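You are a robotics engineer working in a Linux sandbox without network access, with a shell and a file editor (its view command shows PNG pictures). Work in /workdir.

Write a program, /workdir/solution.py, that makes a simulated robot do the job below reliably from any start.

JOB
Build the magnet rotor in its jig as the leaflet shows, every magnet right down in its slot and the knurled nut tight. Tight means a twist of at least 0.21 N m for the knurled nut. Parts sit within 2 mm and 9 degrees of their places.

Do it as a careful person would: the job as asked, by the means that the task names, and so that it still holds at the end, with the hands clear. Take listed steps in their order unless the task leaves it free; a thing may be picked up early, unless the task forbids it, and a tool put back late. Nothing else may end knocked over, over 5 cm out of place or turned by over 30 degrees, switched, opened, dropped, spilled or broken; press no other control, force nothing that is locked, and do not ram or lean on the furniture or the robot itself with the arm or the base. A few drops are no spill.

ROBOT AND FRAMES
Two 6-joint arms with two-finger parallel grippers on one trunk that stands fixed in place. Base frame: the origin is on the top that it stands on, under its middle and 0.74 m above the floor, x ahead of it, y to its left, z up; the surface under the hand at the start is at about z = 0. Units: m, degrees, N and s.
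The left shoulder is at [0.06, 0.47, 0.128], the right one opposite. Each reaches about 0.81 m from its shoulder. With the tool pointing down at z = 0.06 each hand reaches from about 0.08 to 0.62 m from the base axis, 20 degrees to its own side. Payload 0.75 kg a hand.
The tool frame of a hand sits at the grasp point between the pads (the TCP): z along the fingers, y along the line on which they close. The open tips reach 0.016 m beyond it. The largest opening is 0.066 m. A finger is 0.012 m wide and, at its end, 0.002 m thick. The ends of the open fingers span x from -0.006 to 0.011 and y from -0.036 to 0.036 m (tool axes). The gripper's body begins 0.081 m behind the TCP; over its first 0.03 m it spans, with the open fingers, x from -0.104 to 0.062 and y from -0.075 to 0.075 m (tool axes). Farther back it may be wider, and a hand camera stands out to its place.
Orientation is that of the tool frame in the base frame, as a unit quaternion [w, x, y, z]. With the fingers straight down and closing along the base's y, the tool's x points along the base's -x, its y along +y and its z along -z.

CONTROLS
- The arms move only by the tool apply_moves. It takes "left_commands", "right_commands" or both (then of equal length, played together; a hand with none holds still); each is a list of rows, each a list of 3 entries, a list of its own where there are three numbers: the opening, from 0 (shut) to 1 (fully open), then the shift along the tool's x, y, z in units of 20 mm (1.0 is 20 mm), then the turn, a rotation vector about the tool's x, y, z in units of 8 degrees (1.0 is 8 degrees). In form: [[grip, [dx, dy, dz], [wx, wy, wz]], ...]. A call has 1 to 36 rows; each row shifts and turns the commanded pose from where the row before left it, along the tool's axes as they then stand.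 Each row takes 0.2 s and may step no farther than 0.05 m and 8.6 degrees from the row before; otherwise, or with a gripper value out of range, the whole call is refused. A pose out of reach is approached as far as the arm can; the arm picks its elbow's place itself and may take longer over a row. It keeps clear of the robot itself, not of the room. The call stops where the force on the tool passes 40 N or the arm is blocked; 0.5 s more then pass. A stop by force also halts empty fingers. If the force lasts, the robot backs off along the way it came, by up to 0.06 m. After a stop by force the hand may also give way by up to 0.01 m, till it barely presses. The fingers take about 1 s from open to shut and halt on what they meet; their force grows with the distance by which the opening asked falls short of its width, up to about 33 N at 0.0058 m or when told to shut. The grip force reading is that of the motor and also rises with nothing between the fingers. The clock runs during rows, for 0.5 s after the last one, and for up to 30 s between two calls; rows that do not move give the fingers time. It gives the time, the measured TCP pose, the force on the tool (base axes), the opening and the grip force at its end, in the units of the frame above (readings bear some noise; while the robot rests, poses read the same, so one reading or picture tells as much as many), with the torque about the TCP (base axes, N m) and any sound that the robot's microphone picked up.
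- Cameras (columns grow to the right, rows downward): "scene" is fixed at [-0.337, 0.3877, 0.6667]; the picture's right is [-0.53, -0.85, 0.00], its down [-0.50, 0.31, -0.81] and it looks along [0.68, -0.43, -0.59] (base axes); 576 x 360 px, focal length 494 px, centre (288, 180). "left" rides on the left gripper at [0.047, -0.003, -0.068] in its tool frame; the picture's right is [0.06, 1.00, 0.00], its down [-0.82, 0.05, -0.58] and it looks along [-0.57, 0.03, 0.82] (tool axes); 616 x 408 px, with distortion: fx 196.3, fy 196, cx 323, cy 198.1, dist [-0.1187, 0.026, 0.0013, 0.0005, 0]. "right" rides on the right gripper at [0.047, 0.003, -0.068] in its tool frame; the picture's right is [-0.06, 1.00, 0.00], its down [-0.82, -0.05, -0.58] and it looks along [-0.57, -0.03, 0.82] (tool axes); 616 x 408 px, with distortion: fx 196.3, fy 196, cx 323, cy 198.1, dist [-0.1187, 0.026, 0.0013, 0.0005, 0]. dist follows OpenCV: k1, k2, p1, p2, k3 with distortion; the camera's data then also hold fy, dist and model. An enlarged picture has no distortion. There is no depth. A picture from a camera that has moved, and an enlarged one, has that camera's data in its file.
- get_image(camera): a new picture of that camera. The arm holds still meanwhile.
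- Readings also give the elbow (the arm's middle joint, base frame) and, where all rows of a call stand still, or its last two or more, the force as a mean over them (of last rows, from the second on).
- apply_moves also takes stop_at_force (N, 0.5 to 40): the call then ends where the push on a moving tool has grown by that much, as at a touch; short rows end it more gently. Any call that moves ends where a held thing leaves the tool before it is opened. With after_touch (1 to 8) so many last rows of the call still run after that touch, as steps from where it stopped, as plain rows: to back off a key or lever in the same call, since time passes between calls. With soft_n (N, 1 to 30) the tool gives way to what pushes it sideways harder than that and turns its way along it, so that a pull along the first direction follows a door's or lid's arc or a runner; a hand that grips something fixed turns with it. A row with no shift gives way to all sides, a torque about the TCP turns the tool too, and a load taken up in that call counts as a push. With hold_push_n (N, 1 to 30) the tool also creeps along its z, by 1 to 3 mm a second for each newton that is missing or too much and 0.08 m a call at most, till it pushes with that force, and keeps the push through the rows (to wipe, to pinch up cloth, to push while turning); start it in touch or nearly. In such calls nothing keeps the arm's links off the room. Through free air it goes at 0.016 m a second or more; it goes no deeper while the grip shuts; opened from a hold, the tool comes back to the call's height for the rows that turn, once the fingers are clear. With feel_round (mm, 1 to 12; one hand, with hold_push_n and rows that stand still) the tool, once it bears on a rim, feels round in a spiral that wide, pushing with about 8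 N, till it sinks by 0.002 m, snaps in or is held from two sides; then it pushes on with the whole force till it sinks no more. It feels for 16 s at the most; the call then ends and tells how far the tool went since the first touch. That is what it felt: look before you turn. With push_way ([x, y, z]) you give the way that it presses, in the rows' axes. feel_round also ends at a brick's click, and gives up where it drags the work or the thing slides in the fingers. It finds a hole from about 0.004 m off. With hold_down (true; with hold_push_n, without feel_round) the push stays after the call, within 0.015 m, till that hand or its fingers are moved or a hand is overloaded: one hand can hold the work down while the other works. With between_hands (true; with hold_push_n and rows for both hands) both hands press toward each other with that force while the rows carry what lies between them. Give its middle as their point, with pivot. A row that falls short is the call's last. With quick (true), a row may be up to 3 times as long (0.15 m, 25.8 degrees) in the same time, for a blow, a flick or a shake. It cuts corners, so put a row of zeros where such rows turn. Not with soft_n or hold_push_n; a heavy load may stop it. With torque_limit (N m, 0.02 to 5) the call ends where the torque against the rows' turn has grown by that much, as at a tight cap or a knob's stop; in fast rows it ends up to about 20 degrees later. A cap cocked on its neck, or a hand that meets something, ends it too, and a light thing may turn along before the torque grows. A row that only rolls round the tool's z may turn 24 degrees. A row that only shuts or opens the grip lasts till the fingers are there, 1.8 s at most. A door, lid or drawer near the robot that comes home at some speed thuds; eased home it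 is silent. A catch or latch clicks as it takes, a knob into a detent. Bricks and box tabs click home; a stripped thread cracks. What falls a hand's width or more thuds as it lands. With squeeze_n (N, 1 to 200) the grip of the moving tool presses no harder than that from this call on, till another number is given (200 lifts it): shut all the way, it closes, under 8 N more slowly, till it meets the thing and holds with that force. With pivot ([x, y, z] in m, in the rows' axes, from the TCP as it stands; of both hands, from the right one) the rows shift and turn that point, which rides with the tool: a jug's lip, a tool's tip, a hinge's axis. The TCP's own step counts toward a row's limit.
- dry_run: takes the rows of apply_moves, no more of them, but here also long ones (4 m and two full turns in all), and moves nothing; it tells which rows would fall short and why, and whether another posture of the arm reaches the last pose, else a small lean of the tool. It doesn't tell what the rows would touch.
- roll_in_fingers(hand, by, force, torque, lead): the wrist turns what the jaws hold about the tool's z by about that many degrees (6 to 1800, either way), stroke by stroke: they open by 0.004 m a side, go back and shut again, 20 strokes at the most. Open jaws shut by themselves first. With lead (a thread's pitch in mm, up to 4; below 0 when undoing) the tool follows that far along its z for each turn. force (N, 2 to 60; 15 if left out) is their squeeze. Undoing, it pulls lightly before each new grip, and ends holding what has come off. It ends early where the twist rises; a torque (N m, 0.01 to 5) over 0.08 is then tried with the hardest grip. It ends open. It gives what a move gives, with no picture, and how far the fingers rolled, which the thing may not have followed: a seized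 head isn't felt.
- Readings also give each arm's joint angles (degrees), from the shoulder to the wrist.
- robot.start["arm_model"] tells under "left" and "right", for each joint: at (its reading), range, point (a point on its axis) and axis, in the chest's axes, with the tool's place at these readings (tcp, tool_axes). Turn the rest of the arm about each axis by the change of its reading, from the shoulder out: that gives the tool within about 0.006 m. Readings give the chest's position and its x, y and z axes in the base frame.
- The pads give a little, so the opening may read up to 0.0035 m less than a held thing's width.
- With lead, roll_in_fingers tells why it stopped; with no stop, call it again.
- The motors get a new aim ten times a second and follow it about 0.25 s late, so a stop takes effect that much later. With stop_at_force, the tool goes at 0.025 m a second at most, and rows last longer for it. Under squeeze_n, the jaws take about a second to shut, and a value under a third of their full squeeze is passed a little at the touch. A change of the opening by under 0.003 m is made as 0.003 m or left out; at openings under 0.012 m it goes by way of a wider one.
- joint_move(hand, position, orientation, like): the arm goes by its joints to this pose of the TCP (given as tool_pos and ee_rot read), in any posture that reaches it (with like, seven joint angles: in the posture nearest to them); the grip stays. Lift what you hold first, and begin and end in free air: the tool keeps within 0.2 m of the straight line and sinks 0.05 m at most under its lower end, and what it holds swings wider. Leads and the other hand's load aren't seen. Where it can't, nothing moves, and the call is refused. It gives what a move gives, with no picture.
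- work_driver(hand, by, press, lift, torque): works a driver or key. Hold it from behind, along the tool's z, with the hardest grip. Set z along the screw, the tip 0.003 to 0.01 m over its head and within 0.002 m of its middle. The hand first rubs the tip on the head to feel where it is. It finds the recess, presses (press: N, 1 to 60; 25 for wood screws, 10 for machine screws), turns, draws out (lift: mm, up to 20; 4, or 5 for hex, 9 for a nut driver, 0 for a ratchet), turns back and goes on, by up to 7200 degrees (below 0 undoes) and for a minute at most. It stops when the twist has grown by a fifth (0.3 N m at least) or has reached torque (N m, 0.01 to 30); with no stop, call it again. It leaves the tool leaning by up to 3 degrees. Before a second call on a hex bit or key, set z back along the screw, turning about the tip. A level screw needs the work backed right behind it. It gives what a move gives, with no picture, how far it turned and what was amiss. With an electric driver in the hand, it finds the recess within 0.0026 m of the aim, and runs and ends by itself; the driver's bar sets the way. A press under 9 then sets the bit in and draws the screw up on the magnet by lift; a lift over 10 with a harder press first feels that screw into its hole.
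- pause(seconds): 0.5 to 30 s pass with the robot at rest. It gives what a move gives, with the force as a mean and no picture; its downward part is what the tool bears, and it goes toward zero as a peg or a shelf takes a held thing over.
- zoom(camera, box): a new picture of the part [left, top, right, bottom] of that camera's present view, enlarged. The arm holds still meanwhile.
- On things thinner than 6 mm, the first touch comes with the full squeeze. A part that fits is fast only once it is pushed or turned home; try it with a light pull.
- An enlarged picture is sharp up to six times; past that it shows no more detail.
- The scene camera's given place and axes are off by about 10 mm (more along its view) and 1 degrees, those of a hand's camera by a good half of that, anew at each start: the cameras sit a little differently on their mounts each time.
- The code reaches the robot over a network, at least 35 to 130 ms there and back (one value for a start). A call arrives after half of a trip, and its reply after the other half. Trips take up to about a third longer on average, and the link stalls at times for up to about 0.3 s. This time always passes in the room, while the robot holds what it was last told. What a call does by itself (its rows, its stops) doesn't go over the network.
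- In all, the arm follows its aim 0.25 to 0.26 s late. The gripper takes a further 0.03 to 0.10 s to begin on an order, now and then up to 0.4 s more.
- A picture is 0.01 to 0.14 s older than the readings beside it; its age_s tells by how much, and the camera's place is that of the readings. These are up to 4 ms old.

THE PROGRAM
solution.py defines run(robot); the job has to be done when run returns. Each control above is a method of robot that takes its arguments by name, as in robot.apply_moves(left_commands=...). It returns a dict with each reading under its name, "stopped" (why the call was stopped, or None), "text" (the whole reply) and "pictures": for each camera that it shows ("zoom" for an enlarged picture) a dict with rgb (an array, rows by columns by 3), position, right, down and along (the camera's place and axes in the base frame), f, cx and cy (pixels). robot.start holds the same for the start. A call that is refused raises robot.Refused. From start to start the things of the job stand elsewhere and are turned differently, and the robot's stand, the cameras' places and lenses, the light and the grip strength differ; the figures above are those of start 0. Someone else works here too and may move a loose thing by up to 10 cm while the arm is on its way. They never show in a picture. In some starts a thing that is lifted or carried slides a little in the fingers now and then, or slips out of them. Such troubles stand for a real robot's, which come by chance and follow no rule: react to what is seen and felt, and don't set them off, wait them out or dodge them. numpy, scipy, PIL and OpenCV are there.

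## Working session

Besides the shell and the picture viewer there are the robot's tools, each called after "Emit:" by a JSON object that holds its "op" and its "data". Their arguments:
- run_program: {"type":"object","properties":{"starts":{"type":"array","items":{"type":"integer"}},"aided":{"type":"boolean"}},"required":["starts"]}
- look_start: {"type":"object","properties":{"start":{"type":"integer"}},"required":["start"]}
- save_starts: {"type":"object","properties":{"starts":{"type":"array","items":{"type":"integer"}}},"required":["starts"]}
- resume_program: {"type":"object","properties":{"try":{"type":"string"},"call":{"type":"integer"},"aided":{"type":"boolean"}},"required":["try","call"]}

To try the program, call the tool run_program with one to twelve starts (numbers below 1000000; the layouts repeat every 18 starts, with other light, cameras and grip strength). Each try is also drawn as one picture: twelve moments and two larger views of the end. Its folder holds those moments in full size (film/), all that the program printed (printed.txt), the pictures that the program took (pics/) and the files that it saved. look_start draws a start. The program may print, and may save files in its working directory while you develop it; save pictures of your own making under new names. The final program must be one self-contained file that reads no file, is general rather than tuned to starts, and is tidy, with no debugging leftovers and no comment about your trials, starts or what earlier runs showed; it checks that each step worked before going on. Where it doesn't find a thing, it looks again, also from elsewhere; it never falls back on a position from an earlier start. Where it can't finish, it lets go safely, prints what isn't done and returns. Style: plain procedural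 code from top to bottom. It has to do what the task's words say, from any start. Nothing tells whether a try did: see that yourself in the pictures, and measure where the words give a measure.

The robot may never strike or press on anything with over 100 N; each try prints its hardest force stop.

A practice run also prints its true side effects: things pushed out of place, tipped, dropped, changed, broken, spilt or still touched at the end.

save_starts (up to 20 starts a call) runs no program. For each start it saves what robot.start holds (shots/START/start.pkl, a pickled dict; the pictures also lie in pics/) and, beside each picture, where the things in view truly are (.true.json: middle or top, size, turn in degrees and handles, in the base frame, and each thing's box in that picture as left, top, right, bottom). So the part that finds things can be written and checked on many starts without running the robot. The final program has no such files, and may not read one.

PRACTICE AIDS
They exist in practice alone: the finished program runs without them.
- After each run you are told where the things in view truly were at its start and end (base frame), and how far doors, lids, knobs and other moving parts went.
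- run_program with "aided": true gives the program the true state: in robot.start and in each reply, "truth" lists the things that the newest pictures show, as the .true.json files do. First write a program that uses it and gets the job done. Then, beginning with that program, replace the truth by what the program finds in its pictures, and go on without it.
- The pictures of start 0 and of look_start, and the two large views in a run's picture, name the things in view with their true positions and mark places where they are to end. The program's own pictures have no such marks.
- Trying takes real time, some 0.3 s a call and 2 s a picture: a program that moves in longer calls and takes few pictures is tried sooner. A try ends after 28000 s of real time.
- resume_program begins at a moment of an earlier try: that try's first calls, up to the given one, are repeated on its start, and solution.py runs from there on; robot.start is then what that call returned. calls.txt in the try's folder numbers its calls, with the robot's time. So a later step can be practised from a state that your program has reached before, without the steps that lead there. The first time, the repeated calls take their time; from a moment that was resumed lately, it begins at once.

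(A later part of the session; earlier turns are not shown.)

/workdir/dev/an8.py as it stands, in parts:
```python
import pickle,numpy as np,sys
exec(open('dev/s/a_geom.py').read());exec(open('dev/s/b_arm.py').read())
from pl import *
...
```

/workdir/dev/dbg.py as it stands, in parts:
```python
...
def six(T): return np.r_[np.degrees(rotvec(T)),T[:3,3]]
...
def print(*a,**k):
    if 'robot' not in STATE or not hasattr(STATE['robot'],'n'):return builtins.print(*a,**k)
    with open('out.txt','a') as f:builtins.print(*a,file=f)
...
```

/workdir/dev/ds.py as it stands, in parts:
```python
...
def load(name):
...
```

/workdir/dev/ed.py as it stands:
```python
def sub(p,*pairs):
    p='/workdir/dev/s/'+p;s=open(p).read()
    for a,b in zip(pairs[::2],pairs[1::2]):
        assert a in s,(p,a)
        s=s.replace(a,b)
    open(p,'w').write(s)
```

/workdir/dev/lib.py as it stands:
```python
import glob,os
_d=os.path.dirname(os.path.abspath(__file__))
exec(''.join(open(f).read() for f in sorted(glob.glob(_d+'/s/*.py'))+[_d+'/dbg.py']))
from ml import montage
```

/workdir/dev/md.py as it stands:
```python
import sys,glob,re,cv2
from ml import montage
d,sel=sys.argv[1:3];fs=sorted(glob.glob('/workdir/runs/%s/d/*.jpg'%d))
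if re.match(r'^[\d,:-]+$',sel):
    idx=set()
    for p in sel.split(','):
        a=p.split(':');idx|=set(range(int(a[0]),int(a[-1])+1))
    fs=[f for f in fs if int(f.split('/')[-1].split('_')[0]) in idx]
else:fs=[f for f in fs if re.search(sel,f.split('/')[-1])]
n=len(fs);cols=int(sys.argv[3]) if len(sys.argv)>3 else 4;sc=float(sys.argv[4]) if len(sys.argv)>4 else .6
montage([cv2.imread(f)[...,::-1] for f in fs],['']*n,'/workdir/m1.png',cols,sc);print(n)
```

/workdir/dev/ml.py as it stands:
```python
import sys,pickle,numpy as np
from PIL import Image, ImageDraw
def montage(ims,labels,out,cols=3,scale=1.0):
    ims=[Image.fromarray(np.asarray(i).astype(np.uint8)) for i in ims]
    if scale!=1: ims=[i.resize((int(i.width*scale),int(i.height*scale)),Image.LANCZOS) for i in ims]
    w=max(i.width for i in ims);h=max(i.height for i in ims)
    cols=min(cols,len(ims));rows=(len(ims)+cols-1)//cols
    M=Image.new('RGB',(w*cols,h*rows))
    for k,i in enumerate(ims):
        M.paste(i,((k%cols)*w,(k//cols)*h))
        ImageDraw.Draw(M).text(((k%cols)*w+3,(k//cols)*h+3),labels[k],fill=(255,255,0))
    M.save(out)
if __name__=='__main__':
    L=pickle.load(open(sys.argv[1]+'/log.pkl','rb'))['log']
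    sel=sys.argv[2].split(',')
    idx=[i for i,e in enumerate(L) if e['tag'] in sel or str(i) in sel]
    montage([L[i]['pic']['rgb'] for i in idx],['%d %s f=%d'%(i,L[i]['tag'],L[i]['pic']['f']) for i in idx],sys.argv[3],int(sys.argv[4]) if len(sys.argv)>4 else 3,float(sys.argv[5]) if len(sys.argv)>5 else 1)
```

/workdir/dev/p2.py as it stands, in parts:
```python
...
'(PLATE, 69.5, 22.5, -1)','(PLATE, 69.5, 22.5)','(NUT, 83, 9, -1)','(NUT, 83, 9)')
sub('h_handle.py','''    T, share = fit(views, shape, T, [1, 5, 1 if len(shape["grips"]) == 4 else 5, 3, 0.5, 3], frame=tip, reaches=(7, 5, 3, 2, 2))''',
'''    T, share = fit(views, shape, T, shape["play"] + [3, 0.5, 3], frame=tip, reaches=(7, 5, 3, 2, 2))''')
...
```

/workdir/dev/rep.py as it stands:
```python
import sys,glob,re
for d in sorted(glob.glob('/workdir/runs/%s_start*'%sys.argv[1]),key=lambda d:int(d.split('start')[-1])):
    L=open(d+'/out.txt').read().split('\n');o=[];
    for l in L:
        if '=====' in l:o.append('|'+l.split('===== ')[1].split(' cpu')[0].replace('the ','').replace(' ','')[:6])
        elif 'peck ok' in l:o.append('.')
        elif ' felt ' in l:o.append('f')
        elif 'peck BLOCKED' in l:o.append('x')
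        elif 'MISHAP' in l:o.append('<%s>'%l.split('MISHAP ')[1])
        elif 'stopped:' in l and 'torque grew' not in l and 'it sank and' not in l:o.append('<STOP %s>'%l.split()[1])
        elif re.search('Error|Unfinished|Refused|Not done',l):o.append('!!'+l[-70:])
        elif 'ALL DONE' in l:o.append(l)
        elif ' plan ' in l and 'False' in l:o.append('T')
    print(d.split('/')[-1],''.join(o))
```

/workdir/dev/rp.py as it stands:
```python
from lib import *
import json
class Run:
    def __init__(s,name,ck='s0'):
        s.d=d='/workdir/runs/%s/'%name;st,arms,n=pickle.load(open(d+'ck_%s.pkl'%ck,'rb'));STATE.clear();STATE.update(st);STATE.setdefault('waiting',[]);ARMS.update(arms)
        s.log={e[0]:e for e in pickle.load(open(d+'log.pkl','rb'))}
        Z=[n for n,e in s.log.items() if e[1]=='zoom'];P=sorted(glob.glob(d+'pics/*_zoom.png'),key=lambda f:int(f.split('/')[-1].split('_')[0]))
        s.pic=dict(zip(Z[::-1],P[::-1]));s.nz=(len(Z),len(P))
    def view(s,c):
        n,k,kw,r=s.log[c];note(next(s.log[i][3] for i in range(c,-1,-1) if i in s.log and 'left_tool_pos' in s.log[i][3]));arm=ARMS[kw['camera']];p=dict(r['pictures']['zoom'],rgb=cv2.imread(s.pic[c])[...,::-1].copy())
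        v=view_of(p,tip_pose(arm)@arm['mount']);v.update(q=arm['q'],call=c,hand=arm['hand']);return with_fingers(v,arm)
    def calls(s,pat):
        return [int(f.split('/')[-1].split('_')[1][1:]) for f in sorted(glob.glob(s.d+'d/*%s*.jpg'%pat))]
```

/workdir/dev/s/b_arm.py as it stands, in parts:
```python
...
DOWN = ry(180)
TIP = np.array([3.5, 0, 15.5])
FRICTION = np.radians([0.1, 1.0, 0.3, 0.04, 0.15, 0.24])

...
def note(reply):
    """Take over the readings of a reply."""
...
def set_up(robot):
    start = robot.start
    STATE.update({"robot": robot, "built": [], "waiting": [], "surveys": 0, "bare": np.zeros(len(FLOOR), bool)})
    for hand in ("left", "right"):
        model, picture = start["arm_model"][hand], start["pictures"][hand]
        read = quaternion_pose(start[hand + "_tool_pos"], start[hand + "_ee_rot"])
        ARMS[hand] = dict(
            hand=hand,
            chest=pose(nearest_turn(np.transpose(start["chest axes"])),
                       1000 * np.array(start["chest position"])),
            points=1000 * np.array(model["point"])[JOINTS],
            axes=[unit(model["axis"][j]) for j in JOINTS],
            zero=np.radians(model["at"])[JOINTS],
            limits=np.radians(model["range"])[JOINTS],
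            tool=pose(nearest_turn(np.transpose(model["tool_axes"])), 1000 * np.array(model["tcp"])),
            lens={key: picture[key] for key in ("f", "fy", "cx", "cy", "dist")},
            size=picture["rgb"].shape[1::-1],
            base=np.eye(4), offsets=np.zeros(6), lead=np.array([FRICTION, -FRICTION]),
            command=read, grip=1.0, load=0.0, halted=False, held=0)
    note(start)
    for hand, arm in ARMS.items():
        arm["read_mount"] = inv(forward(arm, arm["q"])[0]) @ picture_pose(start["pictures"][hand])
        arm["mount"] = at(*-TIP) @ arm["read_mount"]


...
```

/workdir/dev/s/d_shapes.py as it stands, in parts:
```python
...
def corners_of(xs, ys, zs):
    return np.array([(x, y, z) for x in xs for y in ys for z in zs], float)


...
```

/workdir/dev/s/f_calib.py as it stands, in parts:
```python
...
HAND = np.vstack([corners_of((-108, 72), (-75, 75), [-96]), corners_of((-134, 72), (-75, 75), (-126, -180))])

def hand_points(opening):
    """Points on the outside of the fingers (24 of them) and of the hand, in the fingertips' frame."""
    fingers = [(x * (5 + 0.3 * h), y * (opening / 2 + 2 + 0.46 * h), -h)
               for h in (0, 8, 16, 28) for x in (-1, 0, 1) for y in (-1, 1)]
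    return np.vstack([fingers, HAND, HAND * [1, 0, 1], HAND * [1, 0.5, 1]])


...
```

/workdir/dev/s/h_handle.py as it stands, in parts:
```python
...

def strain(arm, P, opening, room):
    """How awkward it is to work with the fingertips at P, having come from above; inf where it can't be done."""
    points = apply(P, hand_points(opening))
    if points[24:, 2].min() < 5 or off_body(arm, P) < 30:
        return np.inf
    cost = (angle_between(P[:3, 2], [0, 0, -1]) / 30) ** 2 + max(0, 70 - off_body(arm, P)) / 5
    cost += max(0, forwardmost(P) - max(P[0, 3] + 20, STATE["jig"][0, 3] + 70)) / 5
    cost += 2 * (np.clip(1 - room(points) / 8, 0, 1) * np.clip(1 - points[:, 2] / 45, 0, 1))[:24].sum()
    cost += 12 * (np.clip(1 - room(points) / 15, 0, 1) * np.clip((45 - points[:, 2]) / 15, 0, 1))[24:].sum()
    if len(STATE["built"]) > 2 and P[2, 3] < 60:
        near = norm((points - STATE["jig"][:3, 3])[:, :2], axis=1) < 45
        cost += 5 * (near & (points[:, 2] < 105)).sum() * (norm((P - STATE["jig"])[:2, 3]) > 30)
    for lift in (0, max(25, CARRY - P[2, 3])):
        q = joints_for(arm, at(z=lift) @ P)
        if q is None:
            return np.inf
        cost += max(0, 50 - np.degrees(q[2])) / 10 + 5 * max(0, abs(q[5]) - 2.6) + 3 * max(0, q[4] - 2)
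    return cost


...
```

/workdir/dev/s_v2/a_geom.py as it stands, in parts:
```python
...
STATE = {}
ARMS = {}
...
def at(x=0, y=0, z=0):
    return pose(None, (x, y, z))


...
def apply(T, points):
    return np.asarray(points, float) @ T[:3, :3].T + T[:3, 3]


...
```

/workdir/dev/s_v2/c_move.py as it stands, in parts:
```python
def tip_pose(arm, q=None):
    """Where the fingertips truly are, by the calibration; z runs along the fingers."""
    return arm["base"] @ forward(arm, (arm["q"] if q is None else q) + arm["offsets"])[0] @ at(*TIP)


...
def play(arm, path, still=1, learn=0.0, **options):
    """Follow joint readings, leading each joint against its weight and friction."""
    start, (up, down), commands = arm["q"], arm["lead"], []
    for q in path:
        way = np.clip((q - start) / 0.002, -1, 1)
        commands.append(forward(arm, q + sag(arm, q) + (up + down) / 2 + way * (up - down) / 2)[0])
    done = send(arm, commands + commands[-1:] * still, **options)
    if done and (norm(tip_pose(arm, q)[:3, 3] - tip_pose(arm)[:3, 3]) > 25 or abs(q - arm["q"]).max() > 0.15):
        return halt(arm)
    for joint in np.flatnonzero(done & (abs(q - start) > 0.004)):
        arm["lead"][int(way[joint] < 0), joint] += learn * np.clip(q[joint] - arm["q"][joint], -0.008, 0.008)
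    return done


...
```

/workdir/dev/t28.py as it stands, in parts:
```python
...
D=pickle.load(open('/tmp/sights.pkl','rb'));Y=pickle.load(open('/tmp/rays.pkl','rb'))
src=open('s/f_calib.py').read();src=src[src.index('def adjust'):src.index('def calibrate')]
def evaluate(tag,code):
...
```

Emit:
{"op": "run_program", "data": {"starts": [217,219,220,222]}}

```text
start 217: the program ran to its end; ended at 1693 s after 846 calls; force stops 0; side effects: none; picture: runs/051_start217/film.png
truly, at the start (base frame, m): rotor shaft middle [0.304, 0.038, 0.042], turned -134.0 degrees; brass end plate middle [0.3, 0.309, 0.018], turned -90.0 degrees; brass end plate middle [0.3, 0.221, 0.018], turned -90.0 degrees; slotted rotor core middle [0.29, 0.423, 0.015], turned 171.0 degrees; wide magnet middle [0.293, -0.109, 0.019], turned -90.0 degrees; wide magnet middle [0.293, -0.153, 0.019], turned -90.0 degrees; wide magnet middle [0.293, -0.197, 0.019], turned -90.0 degrees; wide magnet middle [0.293, -0.241, 0.019], turned -90.0 degrees; narrow magnet middle [0.233, -0.109, 0.019], turned -90.0 degrees; narrow magnet middle [0.233, -0.153, 0.019], turned -90.0 degrees; narrow magnet middle [0.233, -0.197, 0.019], turned -90.0 degrees; narrow magnet middle [0.233, -0.241, 0.019], turned -90.0 degrees; knurled nut middle [0.148, 0.067, 0.008], turned -131.0 degrees; leaflet middle [0.482, 0.055, 0.133], turned -102.0 degrees
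truly, at the end (base frame, m): rotor shaft middle [0.235, 0.05, 0.05], turned 88.0 degrees; brass end plate middle [0.235, 0.05, 0.038], turned 87.0 degrees; brass end plate middle [0.235, 0.05, 0.072], turned 1.0 degrees; slotted rotor core middle [0.235, 0.05, 0.055], turned -95.0 degrees; wide magnet middle [0.236, 0.064, 0.055], turned -5.0 degrees; wide magnet middle [0.221, 0.051, 0.055], turned -95.0 degrees; wide magnet middle [0.234, 0.036, 0.055], turned -6.0 degrees; wide magnet middle [0.249, 0.049, 0.055], turned -95.0 degrees; narrow magnet middle [0.237, 0.072, 0.055], turned 175.0 degrees; narrow magnet middle [0.213, 0.052, 0.055], turned -95.0 degrees; narrow magnet middle [0.233, 0.027, 0.055], turned 175.0 degrees; knurled nut middle [0.235, 0.05, 0.082], turned 171.0 degrees
CHECKPOINT s8 call 845 t 1686.0
[846 1693s] ALL DONE

start 219: the program ran to its end; ended at 1340 s after 729 calls; force stops 0; side effects: none; picture: runs/051_start219/film.png
truly, at the start (base frame, m): rotor shaft middle [0.422, 0.081, 0.042], turned 126.0 degrees; brass end plate middle [0.35, 0.359, 0.018], turned -90.0 degrees; brass end plate middle [0.35, 0.271, 0.018], turned -90.0 degrees; slotted rotor core middle [0.069, 0.273, 0.015], turned 5.0 degrees; wide magnet middle [0.343, -0.059, 0.019], turned -90.0 degrees; wide magnet middle [0.343, -0.103, 0.019], turned -90.0 degrees; wide magnet middle [0.343, -0.147, 0.019], turned -90.0 degrees; wide magnet middle [0.343, -0.191, 0.019], turned -90.0 degrees; narrow magnet middle [0.283, -0.059, 0.019], turned -90.0 degrees; narrow magnet middle [0.283, -0.103, 0.019], turned -90.0 degrees; narrow magnet middle [0.283, -0.147, 0.019], turned -90.0 degrees; narrow magnet middle [0.283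, -0.191, 0.019], turned -90.0 degrees; knurled nut middle [0.228, 0.188, 0.008], turned -145.0 degrees; leaflet middle [0.607, 0.118, 0.133], turned -92.0 degrees
truly, at the end (base frame, m): rotor shaft middle [0.285, 0.1, 0.05], turned 89.0 degrees; brass end plate middle [0.285, 0.1, 0.038], turned -95.0 degrees; brass end plate middle [0.285, 0.1, 0.072], turned -75.0 degrees; slotted rotor core middle [0.285, 0.1, 0.055], turned -95.0 degrees; wide magnet middle [0.284, 0.086, 0.055], turned -5.0 degrees; wide magnet middle [0.299, 0.099, 0.055], turned 85.0 degrees; wide magnet middle [0.286, 0.114, 0.055], turned -4.0 degrees; wide magnet middle [0.271, 0.101, 0.055], turned 85.0 degrees; narrow magnet middle [0.283, 0.078, 0.055], turned 175.0 degrees; narrow magnet middle [0.308, 0.098, 0.055], turned -95.0 degrees; narrow magnet middle [0.287, 0.122, 0.055], turned -6.0 degrees; narrow magnet middle [0.263, 0.102, 0.055], turned -95.0 degrees; knurled nut middle [0.285, 0.1, 0.082], turned -82.0 degrees
CHECKPOINT s8 call 728 t 1336.6
[729 1340s] ALL DONE

start 220: the program ran to its end; ended at 1479 s after 776 calls; force stops 3, the hardest at 42 N; side effects: none; picture: runs/051_start220/film.png
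truly, at the start (base frame, m): rotor shaft middle [0.331, 0.246, 0.042], turned 83.0 degrees; brass end plate middle [0.25, 0.309, 0.018], turned -90.0 degrees; brass end plate middle [0.25, 0.221, 0.018], turned -90.0 degrees; slotted rotor core middle [0.042, 0.286, 0.015], turned 149.0 degrees; wide magnet middle [0.243, -0.109, 0.019], turned -90.0 degrees; wide magnet middle [0.243, -0.153, 0.019], turned -90.0 degrees; wide magnet middle [0.243, -0.197, 0.019], turned -90.0 degrees; wide magnet middle [0.243, -0.241, 0.019], turned -90.0 degrees; narrow magnet middle [0.183, -0.109, 0.019], turned -90.0 degrees; narrow magnet middle [0.183, -0.153, 0.019], turned -90.0 degrees; narrow magnet middle [0.183, -0.197, 0.019], turned -90.0 degrees; narrow magnet middle [0.183, -0.241, 0.019], turned -90.0 degrees; knurled nut middle [0.137, 0.079, 0.012], turned -42.0 degrees; leaflet middle [0.515, 0.069, 0.133], turned -93.0 degrees
truly, at the end (base frame, m): rotor shaft middle [0.185, 0.05, 0.05], turned -91.0 degrees; brass end plate middle [0.24, 0.069, 0.007], turned 174.0 degrees; brass end plate middle [0.185, 0.05, 0.038], turned -95.0 degrees; slotted rotor core middle [0.185, 0.05, 0.055], turned -93.0 degrees; wide magnet middle [0.185, 0.036, 0.055], turned -3.0 degrees; wide magnet middle [0.199, 0.049, 0.055], turned -93.0 degrees; wide magnet middle [0.186, 0.064, 0.055], turned -3.0 degrees; wide magnet middle [0.171, 0.051, 0.055], turned -93.0 degrees; narrow magnet middle [0.184, 0.028, 0.055], turned 177.0 degrees; narrow magnet middle [0.208, 0.049, 0.055], turned -93.0 degrees; narrow magnet middle [0.186, 0.072, 0.055], turned 177.0 degrees; narrow magnet middle [0.163, 0.051, 0.055], turned -93.0 degrees; knurled nut middle [0.185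, 0.05, 0.087], turned 109.0 degrees; leaflet middle [0.515, 0.069, 0.133], turned -93.0 degrees
    raise Unfinished("the nut isn't on the shaft")
<run_path>.Unfinished: the nut isn't on the shaft

start 222: the program ran to its end; ended at 1374 s after 751 calls; force stops 0; side effects: none; picture: runs/051_start222/film.png
truly, at the start (base frame, m): rotor shaft middle [0.358, 0.019, 0.042], turned -21.0 degrees; brass end plate middle [0.35, 0.309, 0.018], turned -90.0 degrees; brass end plate middle [0.35, 0.221, 0.018], turned -90.0 degrees; slotted rotor core middle [0.242, 0.447, 0.015], turned -65.0 degrees; wide magnet middle [0.343, -0.109, 0.019], turned -90.0 degrees; wide magnet middle [0.343, -0.153, 0.019], turned -90.0 degrees; wide magnet middle [0.343, -0.197, 0.019], turned -90.0 degrees; wide magnet middle [0.343, -0.241, 0.019], turned -90.0 degrees; narrow magnet middle [0.283, -0.109, 0.019], turned -90.0 degrees; narrow magnet middle [0.283, -0.153, 0.019], turned -90.0 degrees; narrow magnet middle [0.283, -0.197, 0.019], turned -90.0 degrees; narrow magnet middle [0.283, -0.241, 0.019], turned -90.0 degrees; knurled nut middle [0.211, 0.156, 0.015], turned 130.0 degrees; leaflet middle [0.607, -0.035, 0.133], turned -94.0 degrees
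truly, at the end (base frame, m): rotor shaft middle [0.285, 0.05, 0.05], turned 88.0 degrees; brass end plate middle [0.285, 0.05, 0.038], turned -89.0 degrees; brass end plate middle [0.285, 0.05, 0.072], turned 177.0 degrees; slotted rotor core middle [0.285, 0.05, 0.055], turned 87.0 degrees; wide magnet middle [0.285, 0.036, 0.055], turned -2.0 degrees; wide magnet middle [0.299, 0.049, 0.055], turned 87.0 degrees; wide magnet middle [0.285, 0.064, 0.055], turned -3.0 degrees; wide magnet middle [0.271, 0.051, 0.055], turned -92.0 degrees; narrow magnet middle [0.284, 0.027, 0.055], turned 177.0 degrees; narrow magnet middle [0.307, 0.049, 0.055], turned -92.0 degrees; narrow magnet middle [0.286, 0.072, 0.055], turned 178.0 degrees; narrow magnet middle [0.262, 0.051, 0.055], turned -94.0 degrees; knurled nut middle [0.285, 0.05, 0.082], turned 54.0 degrees
CHECKPOINT s8 call 750 t 1370.5
[751 1374s] ALL DONE
```

```bash
cd /workdir/dev; python rep.py 051
```

```text
051_start217 |findin|shaft.|lowerp.|coref.|widemaxfx..x.f.|narrowfxf.f.f..|upperpfxfxf.|nut.|tighte[846 1693s] ALL DONE
051_start219 |findin|shaft.|lowerp.|core.|widema....|narrow..fx.fxf.|upperp.|nut.|tighte[729 1340s] ALL DONE
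051_start220 |findin|shaftx.|lowerp.|core.|widemaff....|narrow.f.ff..|upperp.|nut<the fingers didn't get round the nut><STOP 600><the fingers didn't get round the nut>xxf.|tighte<STOP 719><STOP 740><STOP 742><STOP 775>!!    raise Unfinished("the nut isn't on the shaft")!!<run_path>.Unfinished: the nut isn't on the shaft
051_start222 |findin|shaft.|lowerp.|core.|widema....|narrow.fx...|upperp.|nutT.|tighte[751 1374s] ALL DONE
```

```bash
cd /workdir; awk '/===== the upper/{p=1} p' runs/051_start220/out.txt | cut -c1-220
```

```text
[525 902s] ===== the upper plate cpu 88
[525 902s] candidates plate 1.14(250,220,16 t0) 1.12(250,308,18 t0) 0.99(249,309,21 t0) 0.96(250,311,19 t0) 0.93(249,219,16 t0)
[530 919s] confirm plate [249.51 308.24  17.98] tilt 0 score 1.25 share 0.74
[530 919s] plan plate left True cost 1.0 w 58.0 [  0.00  -0.00  90.00 249.51 308.24  15.00] [ -0.00  -0.00  -0.13 184.35  49.12  68.50]
[542 942s] shut [  0.65   0.51   0.50] w 57.3
     1.16/1.11
[547 951s] in hand plate 0.79 [  0.04  -0.41   0.10   0.19  -0.07  -0.23]
     aim 0.4,-0.1 20:0.5,-0.0,-1.1 15:-1.3,-2.3,2.5 10:0.2,-0.3,0.4 4:0.1,-0.3,0.5 -1:0.2,-0.6,2.9
[555 961s] peck ok
     z 0.5
[562 975s] on jig plate score 1.15 share 0.68 [  0.76   0.68   0.00   0.23  -0.62   0.21]
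CHECKPOINT s6 call 562 t 974.9
[562 975s] ===== the nut cpu 92
[562 975s] candidates nut 0.80(135,78,9 t154) 0.59(452,-7,12 t40) 0.59(457,-8,9 t40) 0.53(463,-51,15 t40) 0.50(422,-51,10 t60)
[566 1008s] confirm nut [135.81  77.66  10.85] tilt 34 score 0.89 share 0.74
[566 1008s] plan nut left True cost 6.0 w 29.6 [  8.58   5.56 -11.90 133.88  78.15  11.35] [-31.26  31.33  85.87 184.35  47.20  91.70]
MISHAP the fingers didn't get round the nut
     z 26.5
[585 1040s] on jig nut score 0.06 share 0.09 [ -2.21  -2.12  -0.01   0.55  -1.91  26.79]
[589 1049s] confirm nut [136.33  77.35  11.69] tilt 34 score 0.88 share 0.74
[589 1049s] plan nut left True cost 13.1 w 29.6 [ 14.82  10.50 -18.45 134.23  78.21  11.48] [-35.13  35.21  84.80 184.35  47.00  91.88]
  [call 600 apply_moves stopped: stopped in row 4 (left hand): the force on the tool passed its limit at 40 N (the readings are from after the stop); the commanded pose is now the measured one]
MISHAP the fingers didn't get round the nut
     z 25.5
[608 1082s] on jig nut score 0.06 share 0.09 [ -1.83   1.16   0.02  -1.66  -1.24  25.62]
[613 1092s] confirm nut [136.38  77.25  11.75] tilt 34 score 0.88 share 0.79
[613 1092s] plan nut left True cost 14.4 w 29.6 [  8.79   5.50 -12.60 134.45  77.77  11.35] [-41.55  24.05 114.15 185.31  47.45  91.70]
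[628 1114s] shut [  2.58  -1.36  -1.83] w 29.0
     0.38/0.73
[634 1129s] in hand nut 0.72 [  0.51  -2.35   4.88  -2.58   0.08  -4.21]
     aim 15.6,9.5 aim 1.5,2.5 aim 1.2,0.6 aim 0.3,0.8 7:21.4,7.6,-0.0 2:11.4,4.3,3.3 -1:4.9,1.0,6.0
[649 1151s] peck BLOCKED
     0.77/0.72
[651 1153s] in hand nut 0.71 [  0.16   0.59   2.52   0.26   0.11  -0.14]
     aim 1.7,1.2 aim -0.2,0.6 aim 0.0,0.2 7:4.8,1.4,0.4 2:0.8,-0.7,-1.2 -1:5.1,-0.5,1.2
[663 1169s] peck BLOCKED
     0.80/0.75
[665 1172s] in hand nut 0.75 [ -0.30  -0.38  -0.26  -0.19   0.02   0.16]
  [call 678 apply_moves stopped: stopped in row 10 (left hand): it sank and bears again, or is held from two sides; the commanded pose is now the measured one]
     aim 1.5,0.7 aim 21.3,5.2 aim -0.6,-0.3 7:21.0,6.8,0.6 2:8.7,1.4,3.1 -1:3.7,-0.7,5.1
[678 1194s] felt [  0.81  -0.99  -3.75]
[678 1194s] peck ok
     z 0.0
[686 1206s] on jig nut score 0.99 share 0.77 [ -0.25   0.33   0.00  -0.47  -0.13  -0.09]
CHECKPOINT s7 call 686 t 1205.6
[686 1206s] ===== tightening the nut cpu 125
[694 1225s] nut grip [  3.49   2.86  -0.87] q5 147 w 28.8
[695 1234s] turned 229 height 82.0 False [-0.24, 0.11, 0.13]
[701 1248s] twists [0.06, 0.06, 0.11, 0.07, 0.04, 0.04] 28.6
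[706 1262s] nut grip [  3.62   3.41  -1.36] q5 148 w 28.5
[707 1272s] turned 229 height 81.1 True [0.16, 0.15, 0.1]
[712 1285s] nut grip [  2.09   0.42  -1.75] q5 148 w 28.5
[713 1296s] turned 229 height 80.1 True [-0.07, 0.15, 0.09]
[718 1310s] nut grip [ -4.09  -8.32   3.40] q5 149 w 27.5
  [call 719 apply_moves stopped: stopped in row 8 (left hand): the held thing left the tool; the commanded pose is now the measured one]
[719 1312s] turned 57 height 79.9 False [-0.17, -0.07, -0.01]
[720 1315s] twists [-0.02] 0.0
[729 1329s] nut grip [  0.17   0.46  -1.51] q5 148 w 28.7
[730 1337s] turned 229 height 78.9 True [0.01, -0.06, 0.07]
[735 1352s] nut grip [ -2.64  -4.12   2.59] q5 150 w 28.6
[736 1360s] turned 229 height 78.0 True [0.5, 0.21, 0.05]
  [call 740 apply_moves stopped: stopped in row 9 (left hand): the force on the tool passed its limit at 40 N (the readings are from after the stop); the commanded pose is now the measured one]
[741 1373s] nut grip [  5.74   9.87   6.98] q5 147 w 26.9
  [call 742 apply_moves stopped: stopped in row 5 (left hand): the held thing left the tool; the commanded pose is now the measured one]
[742 1375s] turned 33 height 77.9 False [-0.02, -0.09, -0.03]
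[743 1377s] twists [-0.01] 0.0
[752 1390s] nut grip [  2.55   1.77  -0.69] q5 148 w 28.7
[753 1399s] turned 229 height 76.9 True [0.04, 0.09, 0.06]
[758 1411s] nut grip [  2.64   3.67  -2.52] q5 148 w 28.7
[759 1421s] turned 229 height 75.9 True [0.06, 0.21, 0.06]
[764 1434s] nut grip [  0.66   1.03  -0.84] q5 148 w 28.6
[765 1442s] turned 229 height 75.0 True [-0.07, -0.06, -0.01]
[770 1456s] nut grip [ -0.72  -7.69   5.76] q5 150 w 28.6
[771 1465s] turned 229 height 74.0 True [0.35, -0.02, 0.0]
  [call 775 apply_moves stopped: stopped in row 6 (left hand): the force on the tool passed its limit at 42 N (the readings are from after the stop); the commanded pose is now the measured one]
[776 1479s] nut grip [ 25.28  15.02   0.34] q5 147 w 0.0
Traceback (most recent call last):
  File "solution.py", line 1723, in run
    step(*arguments);checkpoint('s%d'%i)
    ~~~~^^^^^^^^^^^^
  File "solution.py", line 1618, in screw_nut
    grip_nut(arm, height, 2.6)
    ~~~~~~~~^^^^^^^^^^^^^^^^^^
  File "solution.py", line 1592, in grip_nut
    raise Unfinished("the nut isn't on the shaft")
<run_path>.Unfinished: the nut isn't on the shaft
```

View /workdir/runs/051_start220/film.png

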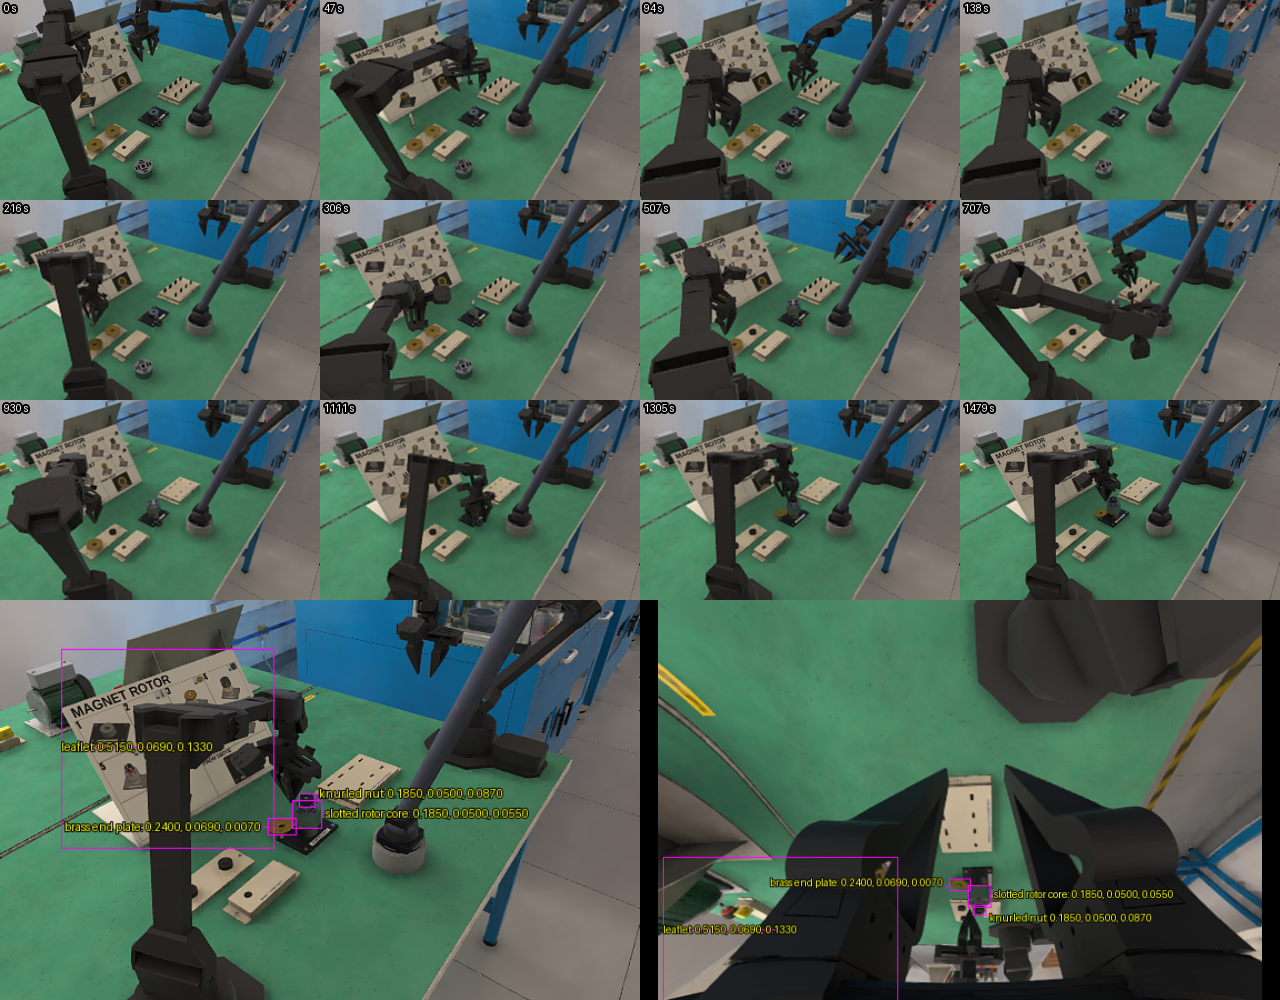

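```bash
cd /workdir/dev; python md.py 051_start220 'c(5[6-9][0-9]|6[0-3][0-9])_' 5 0.62; python - <<'E'
from rp import *
for ck in ('s5','s6','s7'):
    r=Run('051_start220',ck);print(ck,np.degrees(ARMS['left']['lead']))
r=Run('051_start220','s6');A=ARMS['left']
for n in range(566,636):
    e=r.log[n]
    if 'left_tool_pos' in e[3]:
        note(e[3]);print(n,e[1],len(e[2].get('left_commands',[])),six(tip_pose(A)@DOWN),e[3]['left_ft_force'],'%.1f'%A['width'])
E
```

```text
19
s5 [[  0.03   1.05   0.49   0.46   0.37   0.02]
 [ -0.40  -1.54  -0.67  -0.07  -0.10  -0.38]]
s6 [[ -0.00   1.01   0.26   0.46   0.37  -0.20]
 [ -0.41  -1.54  -0.67  -0.44  -0.09  -0.36]]
s7 [[  0.02   1.09   0.42  -0.14   0.12  -0.06]
 [ -3.05  -0.85  -0.43   0.04  -0.17  -0.28]]
567 apply_moves 1 [-19.54 -25.16 -44.04 106.89 134.14 141.04] [0.4, -7.7, 0.3] 44.0
568 apply_moves 10 [  8.29   5.87 -11.79 137.48  70.76 135.64] [-2.4, 10.7, -3.3] 44.0
569 apply_moves 7 [  8.71   5.61 -11.99 138.53  71.36  55.06] [0.9, -0.5, 3.5] 44.0
571 apply_moves 5 [  5.05   2.07  -2.98 136.14  72.20  33.33] [0.9, -11.1, -0.3] 44.1
573 apply_moves 4 [  0.41   5.40  -1.20 131.21  70.73  29.22] [-2.9, -11.7, 3.9] 44.7
574 apply_moves 6 [  0.09   5.28  -1.81 129.79  69.79  24.38] [-9.2, -4.7, 16.7] 44.7
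575 apply_moves 8 [ -0.45   5.03  -2.18 128.04  69.08  19.03] [-11.2, -1.8, 19.2] 45.2
576 apply_moves 4 [  1.93   5.37  -1.88 129.40  70.89  21.58] [-13.5, 4.7, 3.5] 44.7
577 apply_moves 5 [  0.86   5.02  -2.07 129.27  71.22  20.32] [-12.9, -13.3, 16.3] 45.3
578 apply_moves 7 [ -0.30   4.69  -2.59 128.14  69.55  17.77] [-15.2, -13.7, 24.7] 45.5
579 apply_moves 1 [  0.39   4.75  -2.27 129.41  73.41  15.07] [-15.2, -5.9, 19.2] 58.5
580 apply_moves 7 [  0.79   3.47  -0.42 141.40  76.28 132.99] [-0.9, -0.3, -5.7] 57.6
581 apply_moves 0 [  0.78   3.48  -0.43 141.29  76.10 133.79] [0.6, -0.8, -4.1] 57.6
582 apply_moves 12 [-17.11 -24.93 -44.24 161.03 110.13 215.12] [1.5, -6.8, 1.9] 57.6
584 apply_moves 23 [-29.72 -23.33 -129.49 227.09 104.16 217.13] [-3.3, 3.5, -0.8] 57.6
586 apply_moves 8 [-30.27 -21.84 -130.74 163.74 136.96 131.10] [5.4, -6.5, 0.5] 57.6
588 apply_moves 27 [-17.71 -25.04 -43.33 114.46 139.58 133.43] [0.5, -7.9, 0.8] 57.6
590 apply_moves 1 [-17.94 -25.15 -43.69 114.07 139.21 133.75] [-1.5, -7.8, 0.6] 43.6
591 apply_moves 12 [ 14.83  10.90 -16.23 151.42  67.66 131.45] [-3.7, 11.5, -3.4] 43.6
592 apply_moves 6 [ 17.26   9.86 -18.36 144.42  73.60  43.55] [1.6, -3.2, 3.6] 43.6
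594 apply_moves 5 [ 11.25  10.28  -9.25 136.05  73.26  30.04] [-3.6, -20.4, 3.4] 45.6
596 apply_moves 4 [  5.56  15.21  -7.92 128.86  70.11  29.04] [-6.3, -21.0, 8.4] 46.3
597 apply_moves 6 [  4.67  14.61  -8.26 129.55  68.12  25.60] [-11.8, -18.1, 24.1] 46.7
598 apply_moves 8 [  4.24  14.34  -8.36 129.53  67.61  22.63] [-12.7, -23.0, 29.0] 47.5
599 apply_moves 4 [  5.65  14.24  -7.77 132.01  66.18  23.53] [-16.3, -5.8, 10.4] 46.5
600 apply_moves 5 [  5.83  14.31  -8.14 132.54  70.50  18.52] [-2.2, 2.4, -1.5] 57.6
601 apply_moves 1 [  5.55  14.50  -8.82 129.20  68.70  19.45] [-0.8, 1.6, 0.2] 65.9
602 apply_moves 6 [  7.09  12.75  -5.93 145.39  72.15 128.85] [-0.4, 0.0, -5.2] 65.9
603 joint_move 0 [  7.15  12.49  -5.71 147.54  72.86 130.20] [2.7, -8.0, -0.7] 65.9
604 apply_moves 0 [  7.13  12.47  -5.69 147.84  73.05 130.40] [1.9, -8.1, -0.8] 65.9
605 apply_moves 13 [-15.92 -25.27 -44.39 162.55 113.81 210.61] [2.2, -8.8, 3.1] 65.9
607 apply_moves 24 [-29.28 -21.61 -128.59 231.99 108.33 209.19] [-5.3, 6.0, -3.1] 65.9
609 apply_moves 8 [-30.43 -20.52 -130.90 165.94 139.05 126.14] [5.4, -7.2, 0.3] 65.9
611 apply_moves 1 [-28.23 -18.65 -129.64 174.38 148.47 127.58] [0.8, -1.8, -5.0] 65.9
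612 apply_moves 27 [-16.88 -25.18 -43.30 116.73 142.08 128.07] [-0.6, -8.8, -0.4] 65.9
614 apply_moves 1 [-16.26 -25.20 -42.06 124.60 145.47 132.97] [0.3, -0.9, -4.8] 65.9
615 apply_moves 1 [-16.19 -25.34 -42.05 125.33 145.29 133.76] [0.8, -2.0, -4.3] 43.9
616 apply_moves 11 [ 10.45   5.60  -8.45 155.17  76.59 124.84] [-2.9, 10.0, -2.7] 43.9
617 apply_moves 6 [ 11.84   6.30 -11.97 138.43  81.44  41.43] [0.0, 1.5, 2.0] 43.9
619 apply_moves 4 [ 14.65   3.74 -11.25 139.55  78.28  23.24] [-5.1, 6.5, 4.7] 44.3
621 apply_moves 4 [ 11.84  11.64 -11.31 132.54  76.63  20.86] [-10.9, -13.8, 15.4] 46.0
622 apply_moves 4 [ 12.79  10.11 -11.69 130.56  81.56   8.20] [-8.9, -15.3, 11.5] 46.2
623 apply_moves 4 [ 12.45  11.59 -10.57 129.09  78.70   6.13] [-16.3, 2.4, 9.5] 44.9
624 apply_moves 4 [ 13.45  11.29 -10.82 132.24  79.73  11.64] [-17.0, -10.6, -13.0] 47.2
625 apply_moves 3 [ 12.78  11.05 -10.83 132.10  79.54  11.07] [-15.9, -25.2, 0.4] 47.7
626 apply_moves 4 [ 11.88  10.77 -10.76 132.48  77.60   8.58] [-18.0, -15.4, 16.1] 47.0
627 apply_moves 1 [ 11.15  10.62 -11.34 126.95  73.59   6.61] [-21.0, -20.3, 12.0] 29.1
628 apply_moves 2 [ 11.19  10.68 -11.33 126.84  73.69   6.63] [-20.0, -20.0, 13.0] 29.0
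629 apply_moves 6 [ 12.54  10.43 -10.16 128.53  76.91  25.80] [-9.7, -5.2, -6.4] 28.7
630 apply_moves 6 [ 14.05   8.73  -5.88 147.75  84.20 131.01] [0.1, 0.3, -6.3] 28.6
631 apply_moves 36 [-31.60  30.71 173.78 183.74  63.36 129.94] [1.6, -10.2, -0.6] 28.6
632 apply_moves 11 [-41.83  22.17 113.85 188.98  51.78 130.69] [0.3, -9.0, -0.9] 28.6
633 apply_moves 3 [-40.54  23.21 117.43 190.08  51.52 118.20] [-1.0, 0.5, 2.0] 28.6
635 apply_moves 3 [-42.80  26.54 119.65 192.48  47.40 104.49] [0.4, -1.1, 4.1] 28.6
```

View /workdir/m1.png

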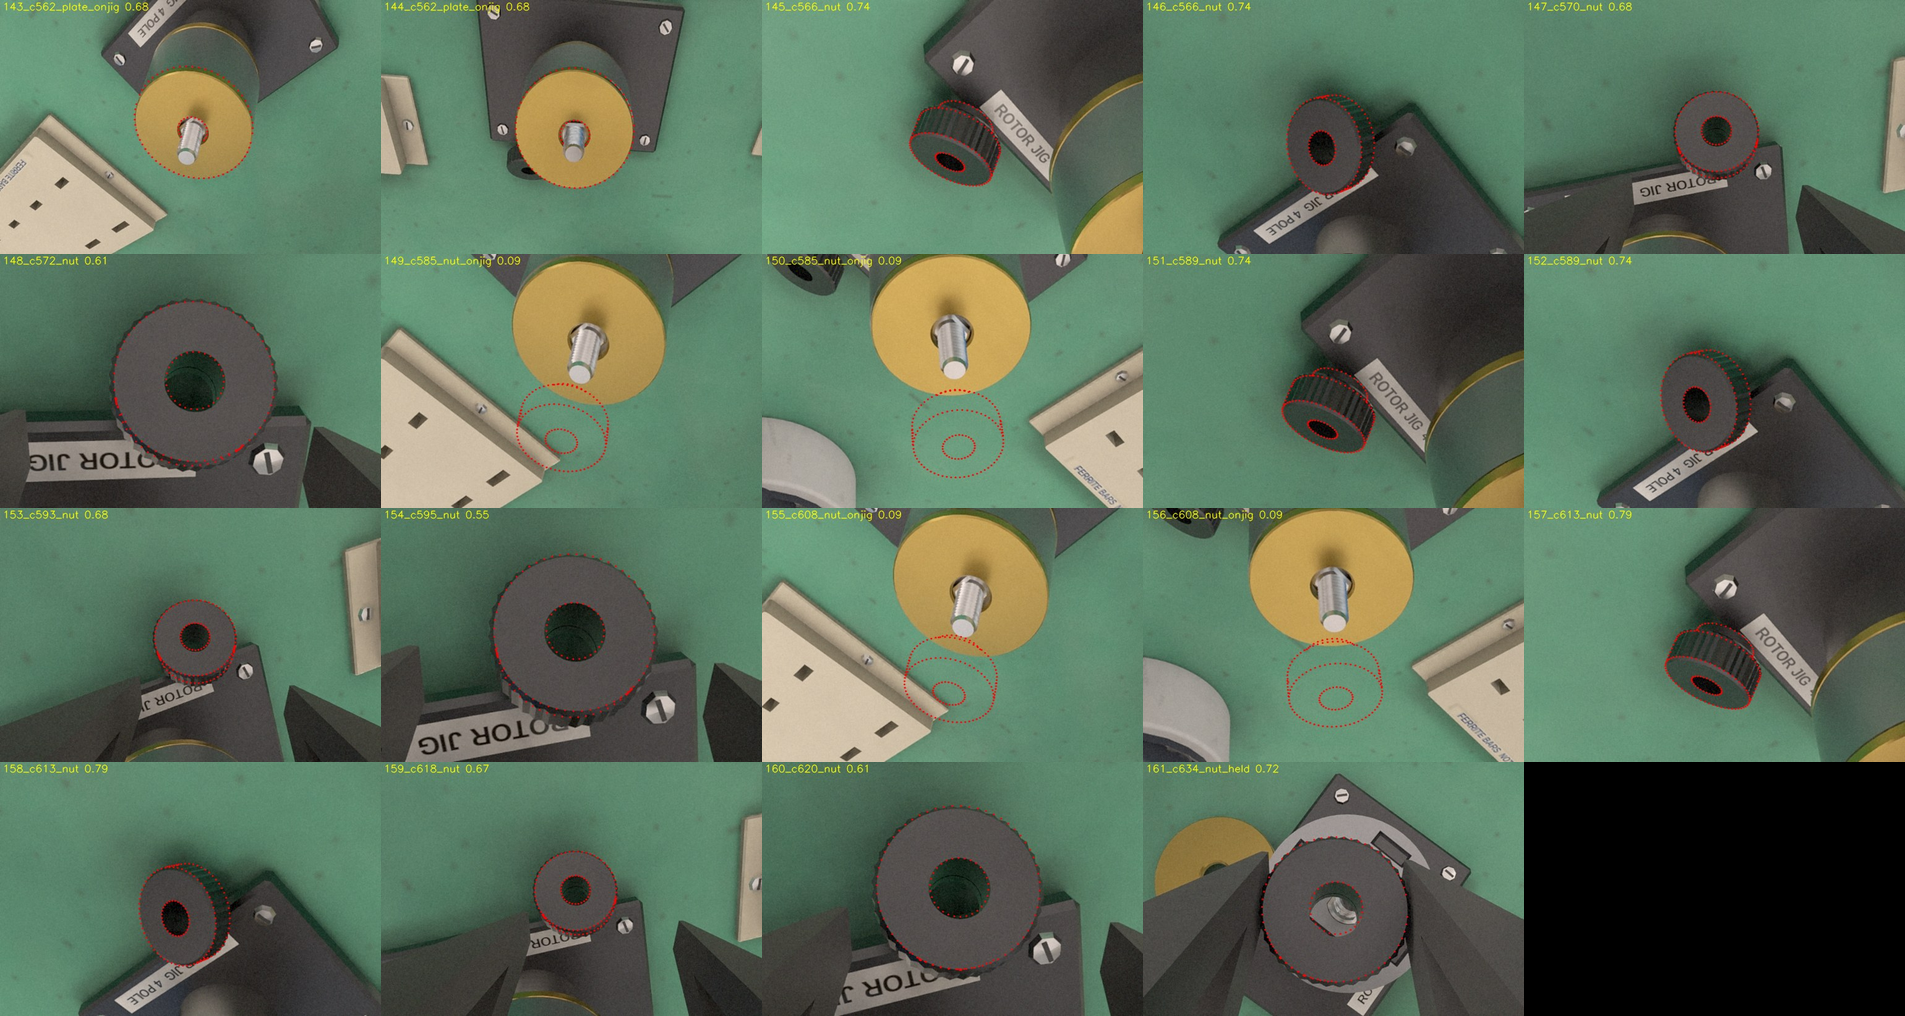

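```bash
cd /workdir/dev; cat > p3.py <<'E'
from ed import sub
sub('f_calib.py','''def hand_points(opening):
    """Points on the outside of the fingers (24 of them) and of the hand, in the fingertips' frame."""
    fingers = [(x * (5 + 0.3 * h), y * (opening / 2 + 2 + 0.46 * h), -h)
               for h in (0, 8, 16, 28) for x in (-1, 0, 1) for y in (-1, 1)]
    return np.vstack([fingers, HAND, HAND * [1, 0, 1], HAND * [1, 0.5, 1]])
''','''def finger_points(opening, depths, slant=0.46):
    """Points on the fingers so far behind their tips, in the frame of these; the outer faces have the full slant."""
    return np.array([(x, side * (opening / 2 + 2 + slant * depth), -depth)
                     for depth in depths for x in (-5 - 0.37 * depth, 0, 5 + 0.22 * depth) for side in (-1, 1)])


def hand_points(opening):
    """Points on the ends of the fingers (24 of them) and on the hand's body."""
    return np.vstack([finger_points(opening, (0, 8, 16, 28)), HAND, HAND * [1, 0, 1], HAND * [1, 0.5, 1]])
''')
sub('h_handle.py','''def strain(arm, P, opening, room):''','''def off_rotor(P, opening):
    """How far the hand keeps from what stands on the jig, on its way in to P and straight up from there."""
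    hand = np.vstack([finger_points(opening, range(0, 96, 12), slant) for slant in (0.1, 0.46)]
                     + [corners_of((30, 60), (-20, 20), [-73]), corners_of(range(-108, 73, 20), range(-75, 76, 25), [-96])])
    points = np.vstack([apply(T, hand) for T in (P, P @ at(z=-22), P @ at(z=-45), at(z=20) @ P, at(z=45) @ P)])
    out, height = norm((points - STATE["jig"][:3, 3])[:, :2], axis=1), points[:, 2]
    tiers = [(29, 74), (14, 92)] if len(STATE["built"]) > 2 else [(21, 28)]
    return min(np.maximum(out - radius, height - top).min() for radius, top in tiers)


def strain(arm, P, opening, room):''',
'''    if len(STATE["built"]) > 2 and P[2, 3] < 60:
        near = norm((points - STATE["jig"][:3, 3])[:, :2], axis=1) < 45
        cost += 5 * (near & (points[:, 2] < 105)).sum() * (norm((P - STATE["jig"])[:2, 3]) > 30)
''','''    if 30 < norm((P - STATE["jig"])[:2, 3]) < 190:
        cost += max(0, 10 - off_rotor(P, opening)) ** 2 / 2
''')
sub('c_move.py','''    for joint in np.flatnonzero(done & (abs(q - start) > 0.004)):
        arm["lead"][int(way[joint] < 0), joint] += learn * np.clip(q[joint] - arm["q"][joint], -0.008, 0.008)
    return done
''','''    if learn and abs(q - arm["q"]).max() > 0.045:
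        return False
    for joint in np.flatnonzero(done & (abs(q - start) > 0.004)):
        arm["lead"][int(way[joint] < 0), joint] += learn * np.clip(q[joint] - arm["q"][joint], -0.008, 0.008)
    arm["lead"] = np.clip(arm["lead"], FRICTION - 0.014, FRICTION + 0.014)
    return done
''')
sub('b_arm.py','FRICTION = np.radians([0.1, 1.0, 0.3, 0.04, 0.15, 0.24])','FRICTION = np.radians([0.1, 1.0, 0.3, 0.04, 0.15, 0.24]) * [[1], [-1]]',
'lead=np.array([FRICTION, -FRICTION])','lead=FRICTION.copy()')
E
python p3.py; ./rs.sh; cat > t34.py <<'E'
from rp import *
import glob
L={}
for d in sorted(glob.glob('/workdir/runs/0[45]*_start*')):
    for ck in glob.glob(d+'/ck_[sm]*.pkl'):
        st,arms,n=pickle.load(open(ck,'rb'))
        if '051_start220' in d and 's7' in ck:continue
        if d.split('/')[-1][:3] not in('043','050','051'):continue
        for h in arms:L.setdefault(h,[]).append(np.degrees(arms[h]['lead']))
for h in L:
    a=np.array(L[h]);print(h,len(a));
    for q in (0,5,50,95,100):print(q,np.percentile(a,q,axis=0).ravel())
E
python t34.py
```

```text
left 114
0 [ -0.00   0.63  -0.02  -0.04  -0.19  -0.20  -0.41  -1.54  -0.81  -0.46  -0.45  -0.96]
5 [  0.03   0.77   0.16   0.04   0.08   0.02  -0.40  -1.54  -0.67  -0.46  -0.28  -0.54]
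50 [  0.10   0.94   0.30   0.19   0.15   0.21  -0.10  -1.24  -0.30  -0.14  -0.14  -0.24]
95 [  0.30   1.17   0.49   0.46   0.37   0.31  -0.07  -1.00  -0.22   0.00   0.07   0.00]
100 [  0.30   1.17   0.49   0.46   0.43   0.50  -0.06  -1.00  -0.13   0.14   0.07   0.13]
right 114
0 [ -0.07   0.88  -0.11  -0.04  -0.35  -0.03  -0.37  -1.52  -0.79  -0.57  -0.48  -0.54]
5 [  0.01   1.00   0.05   0.04  -0.14  -0.00  -0.27  -1.48  -0.75  -0.26  -0.42  -0.40]
50 [  0.10   1.10   0.30   0.17   0.14   0.24  -0.10  -1.01  -0.30  -0.04  -0.15  -0.24]
95 [  0.22   1.46   0.60   0.47   0.21   0.52  -0.00  -0.94  -0.01   0.03  -0.02  -0.05]
100 [  0.32   1.78   0.87   0.54   0.43   0.56   0.02  -0.78   0.13   0.09   0.14   0.02]
```

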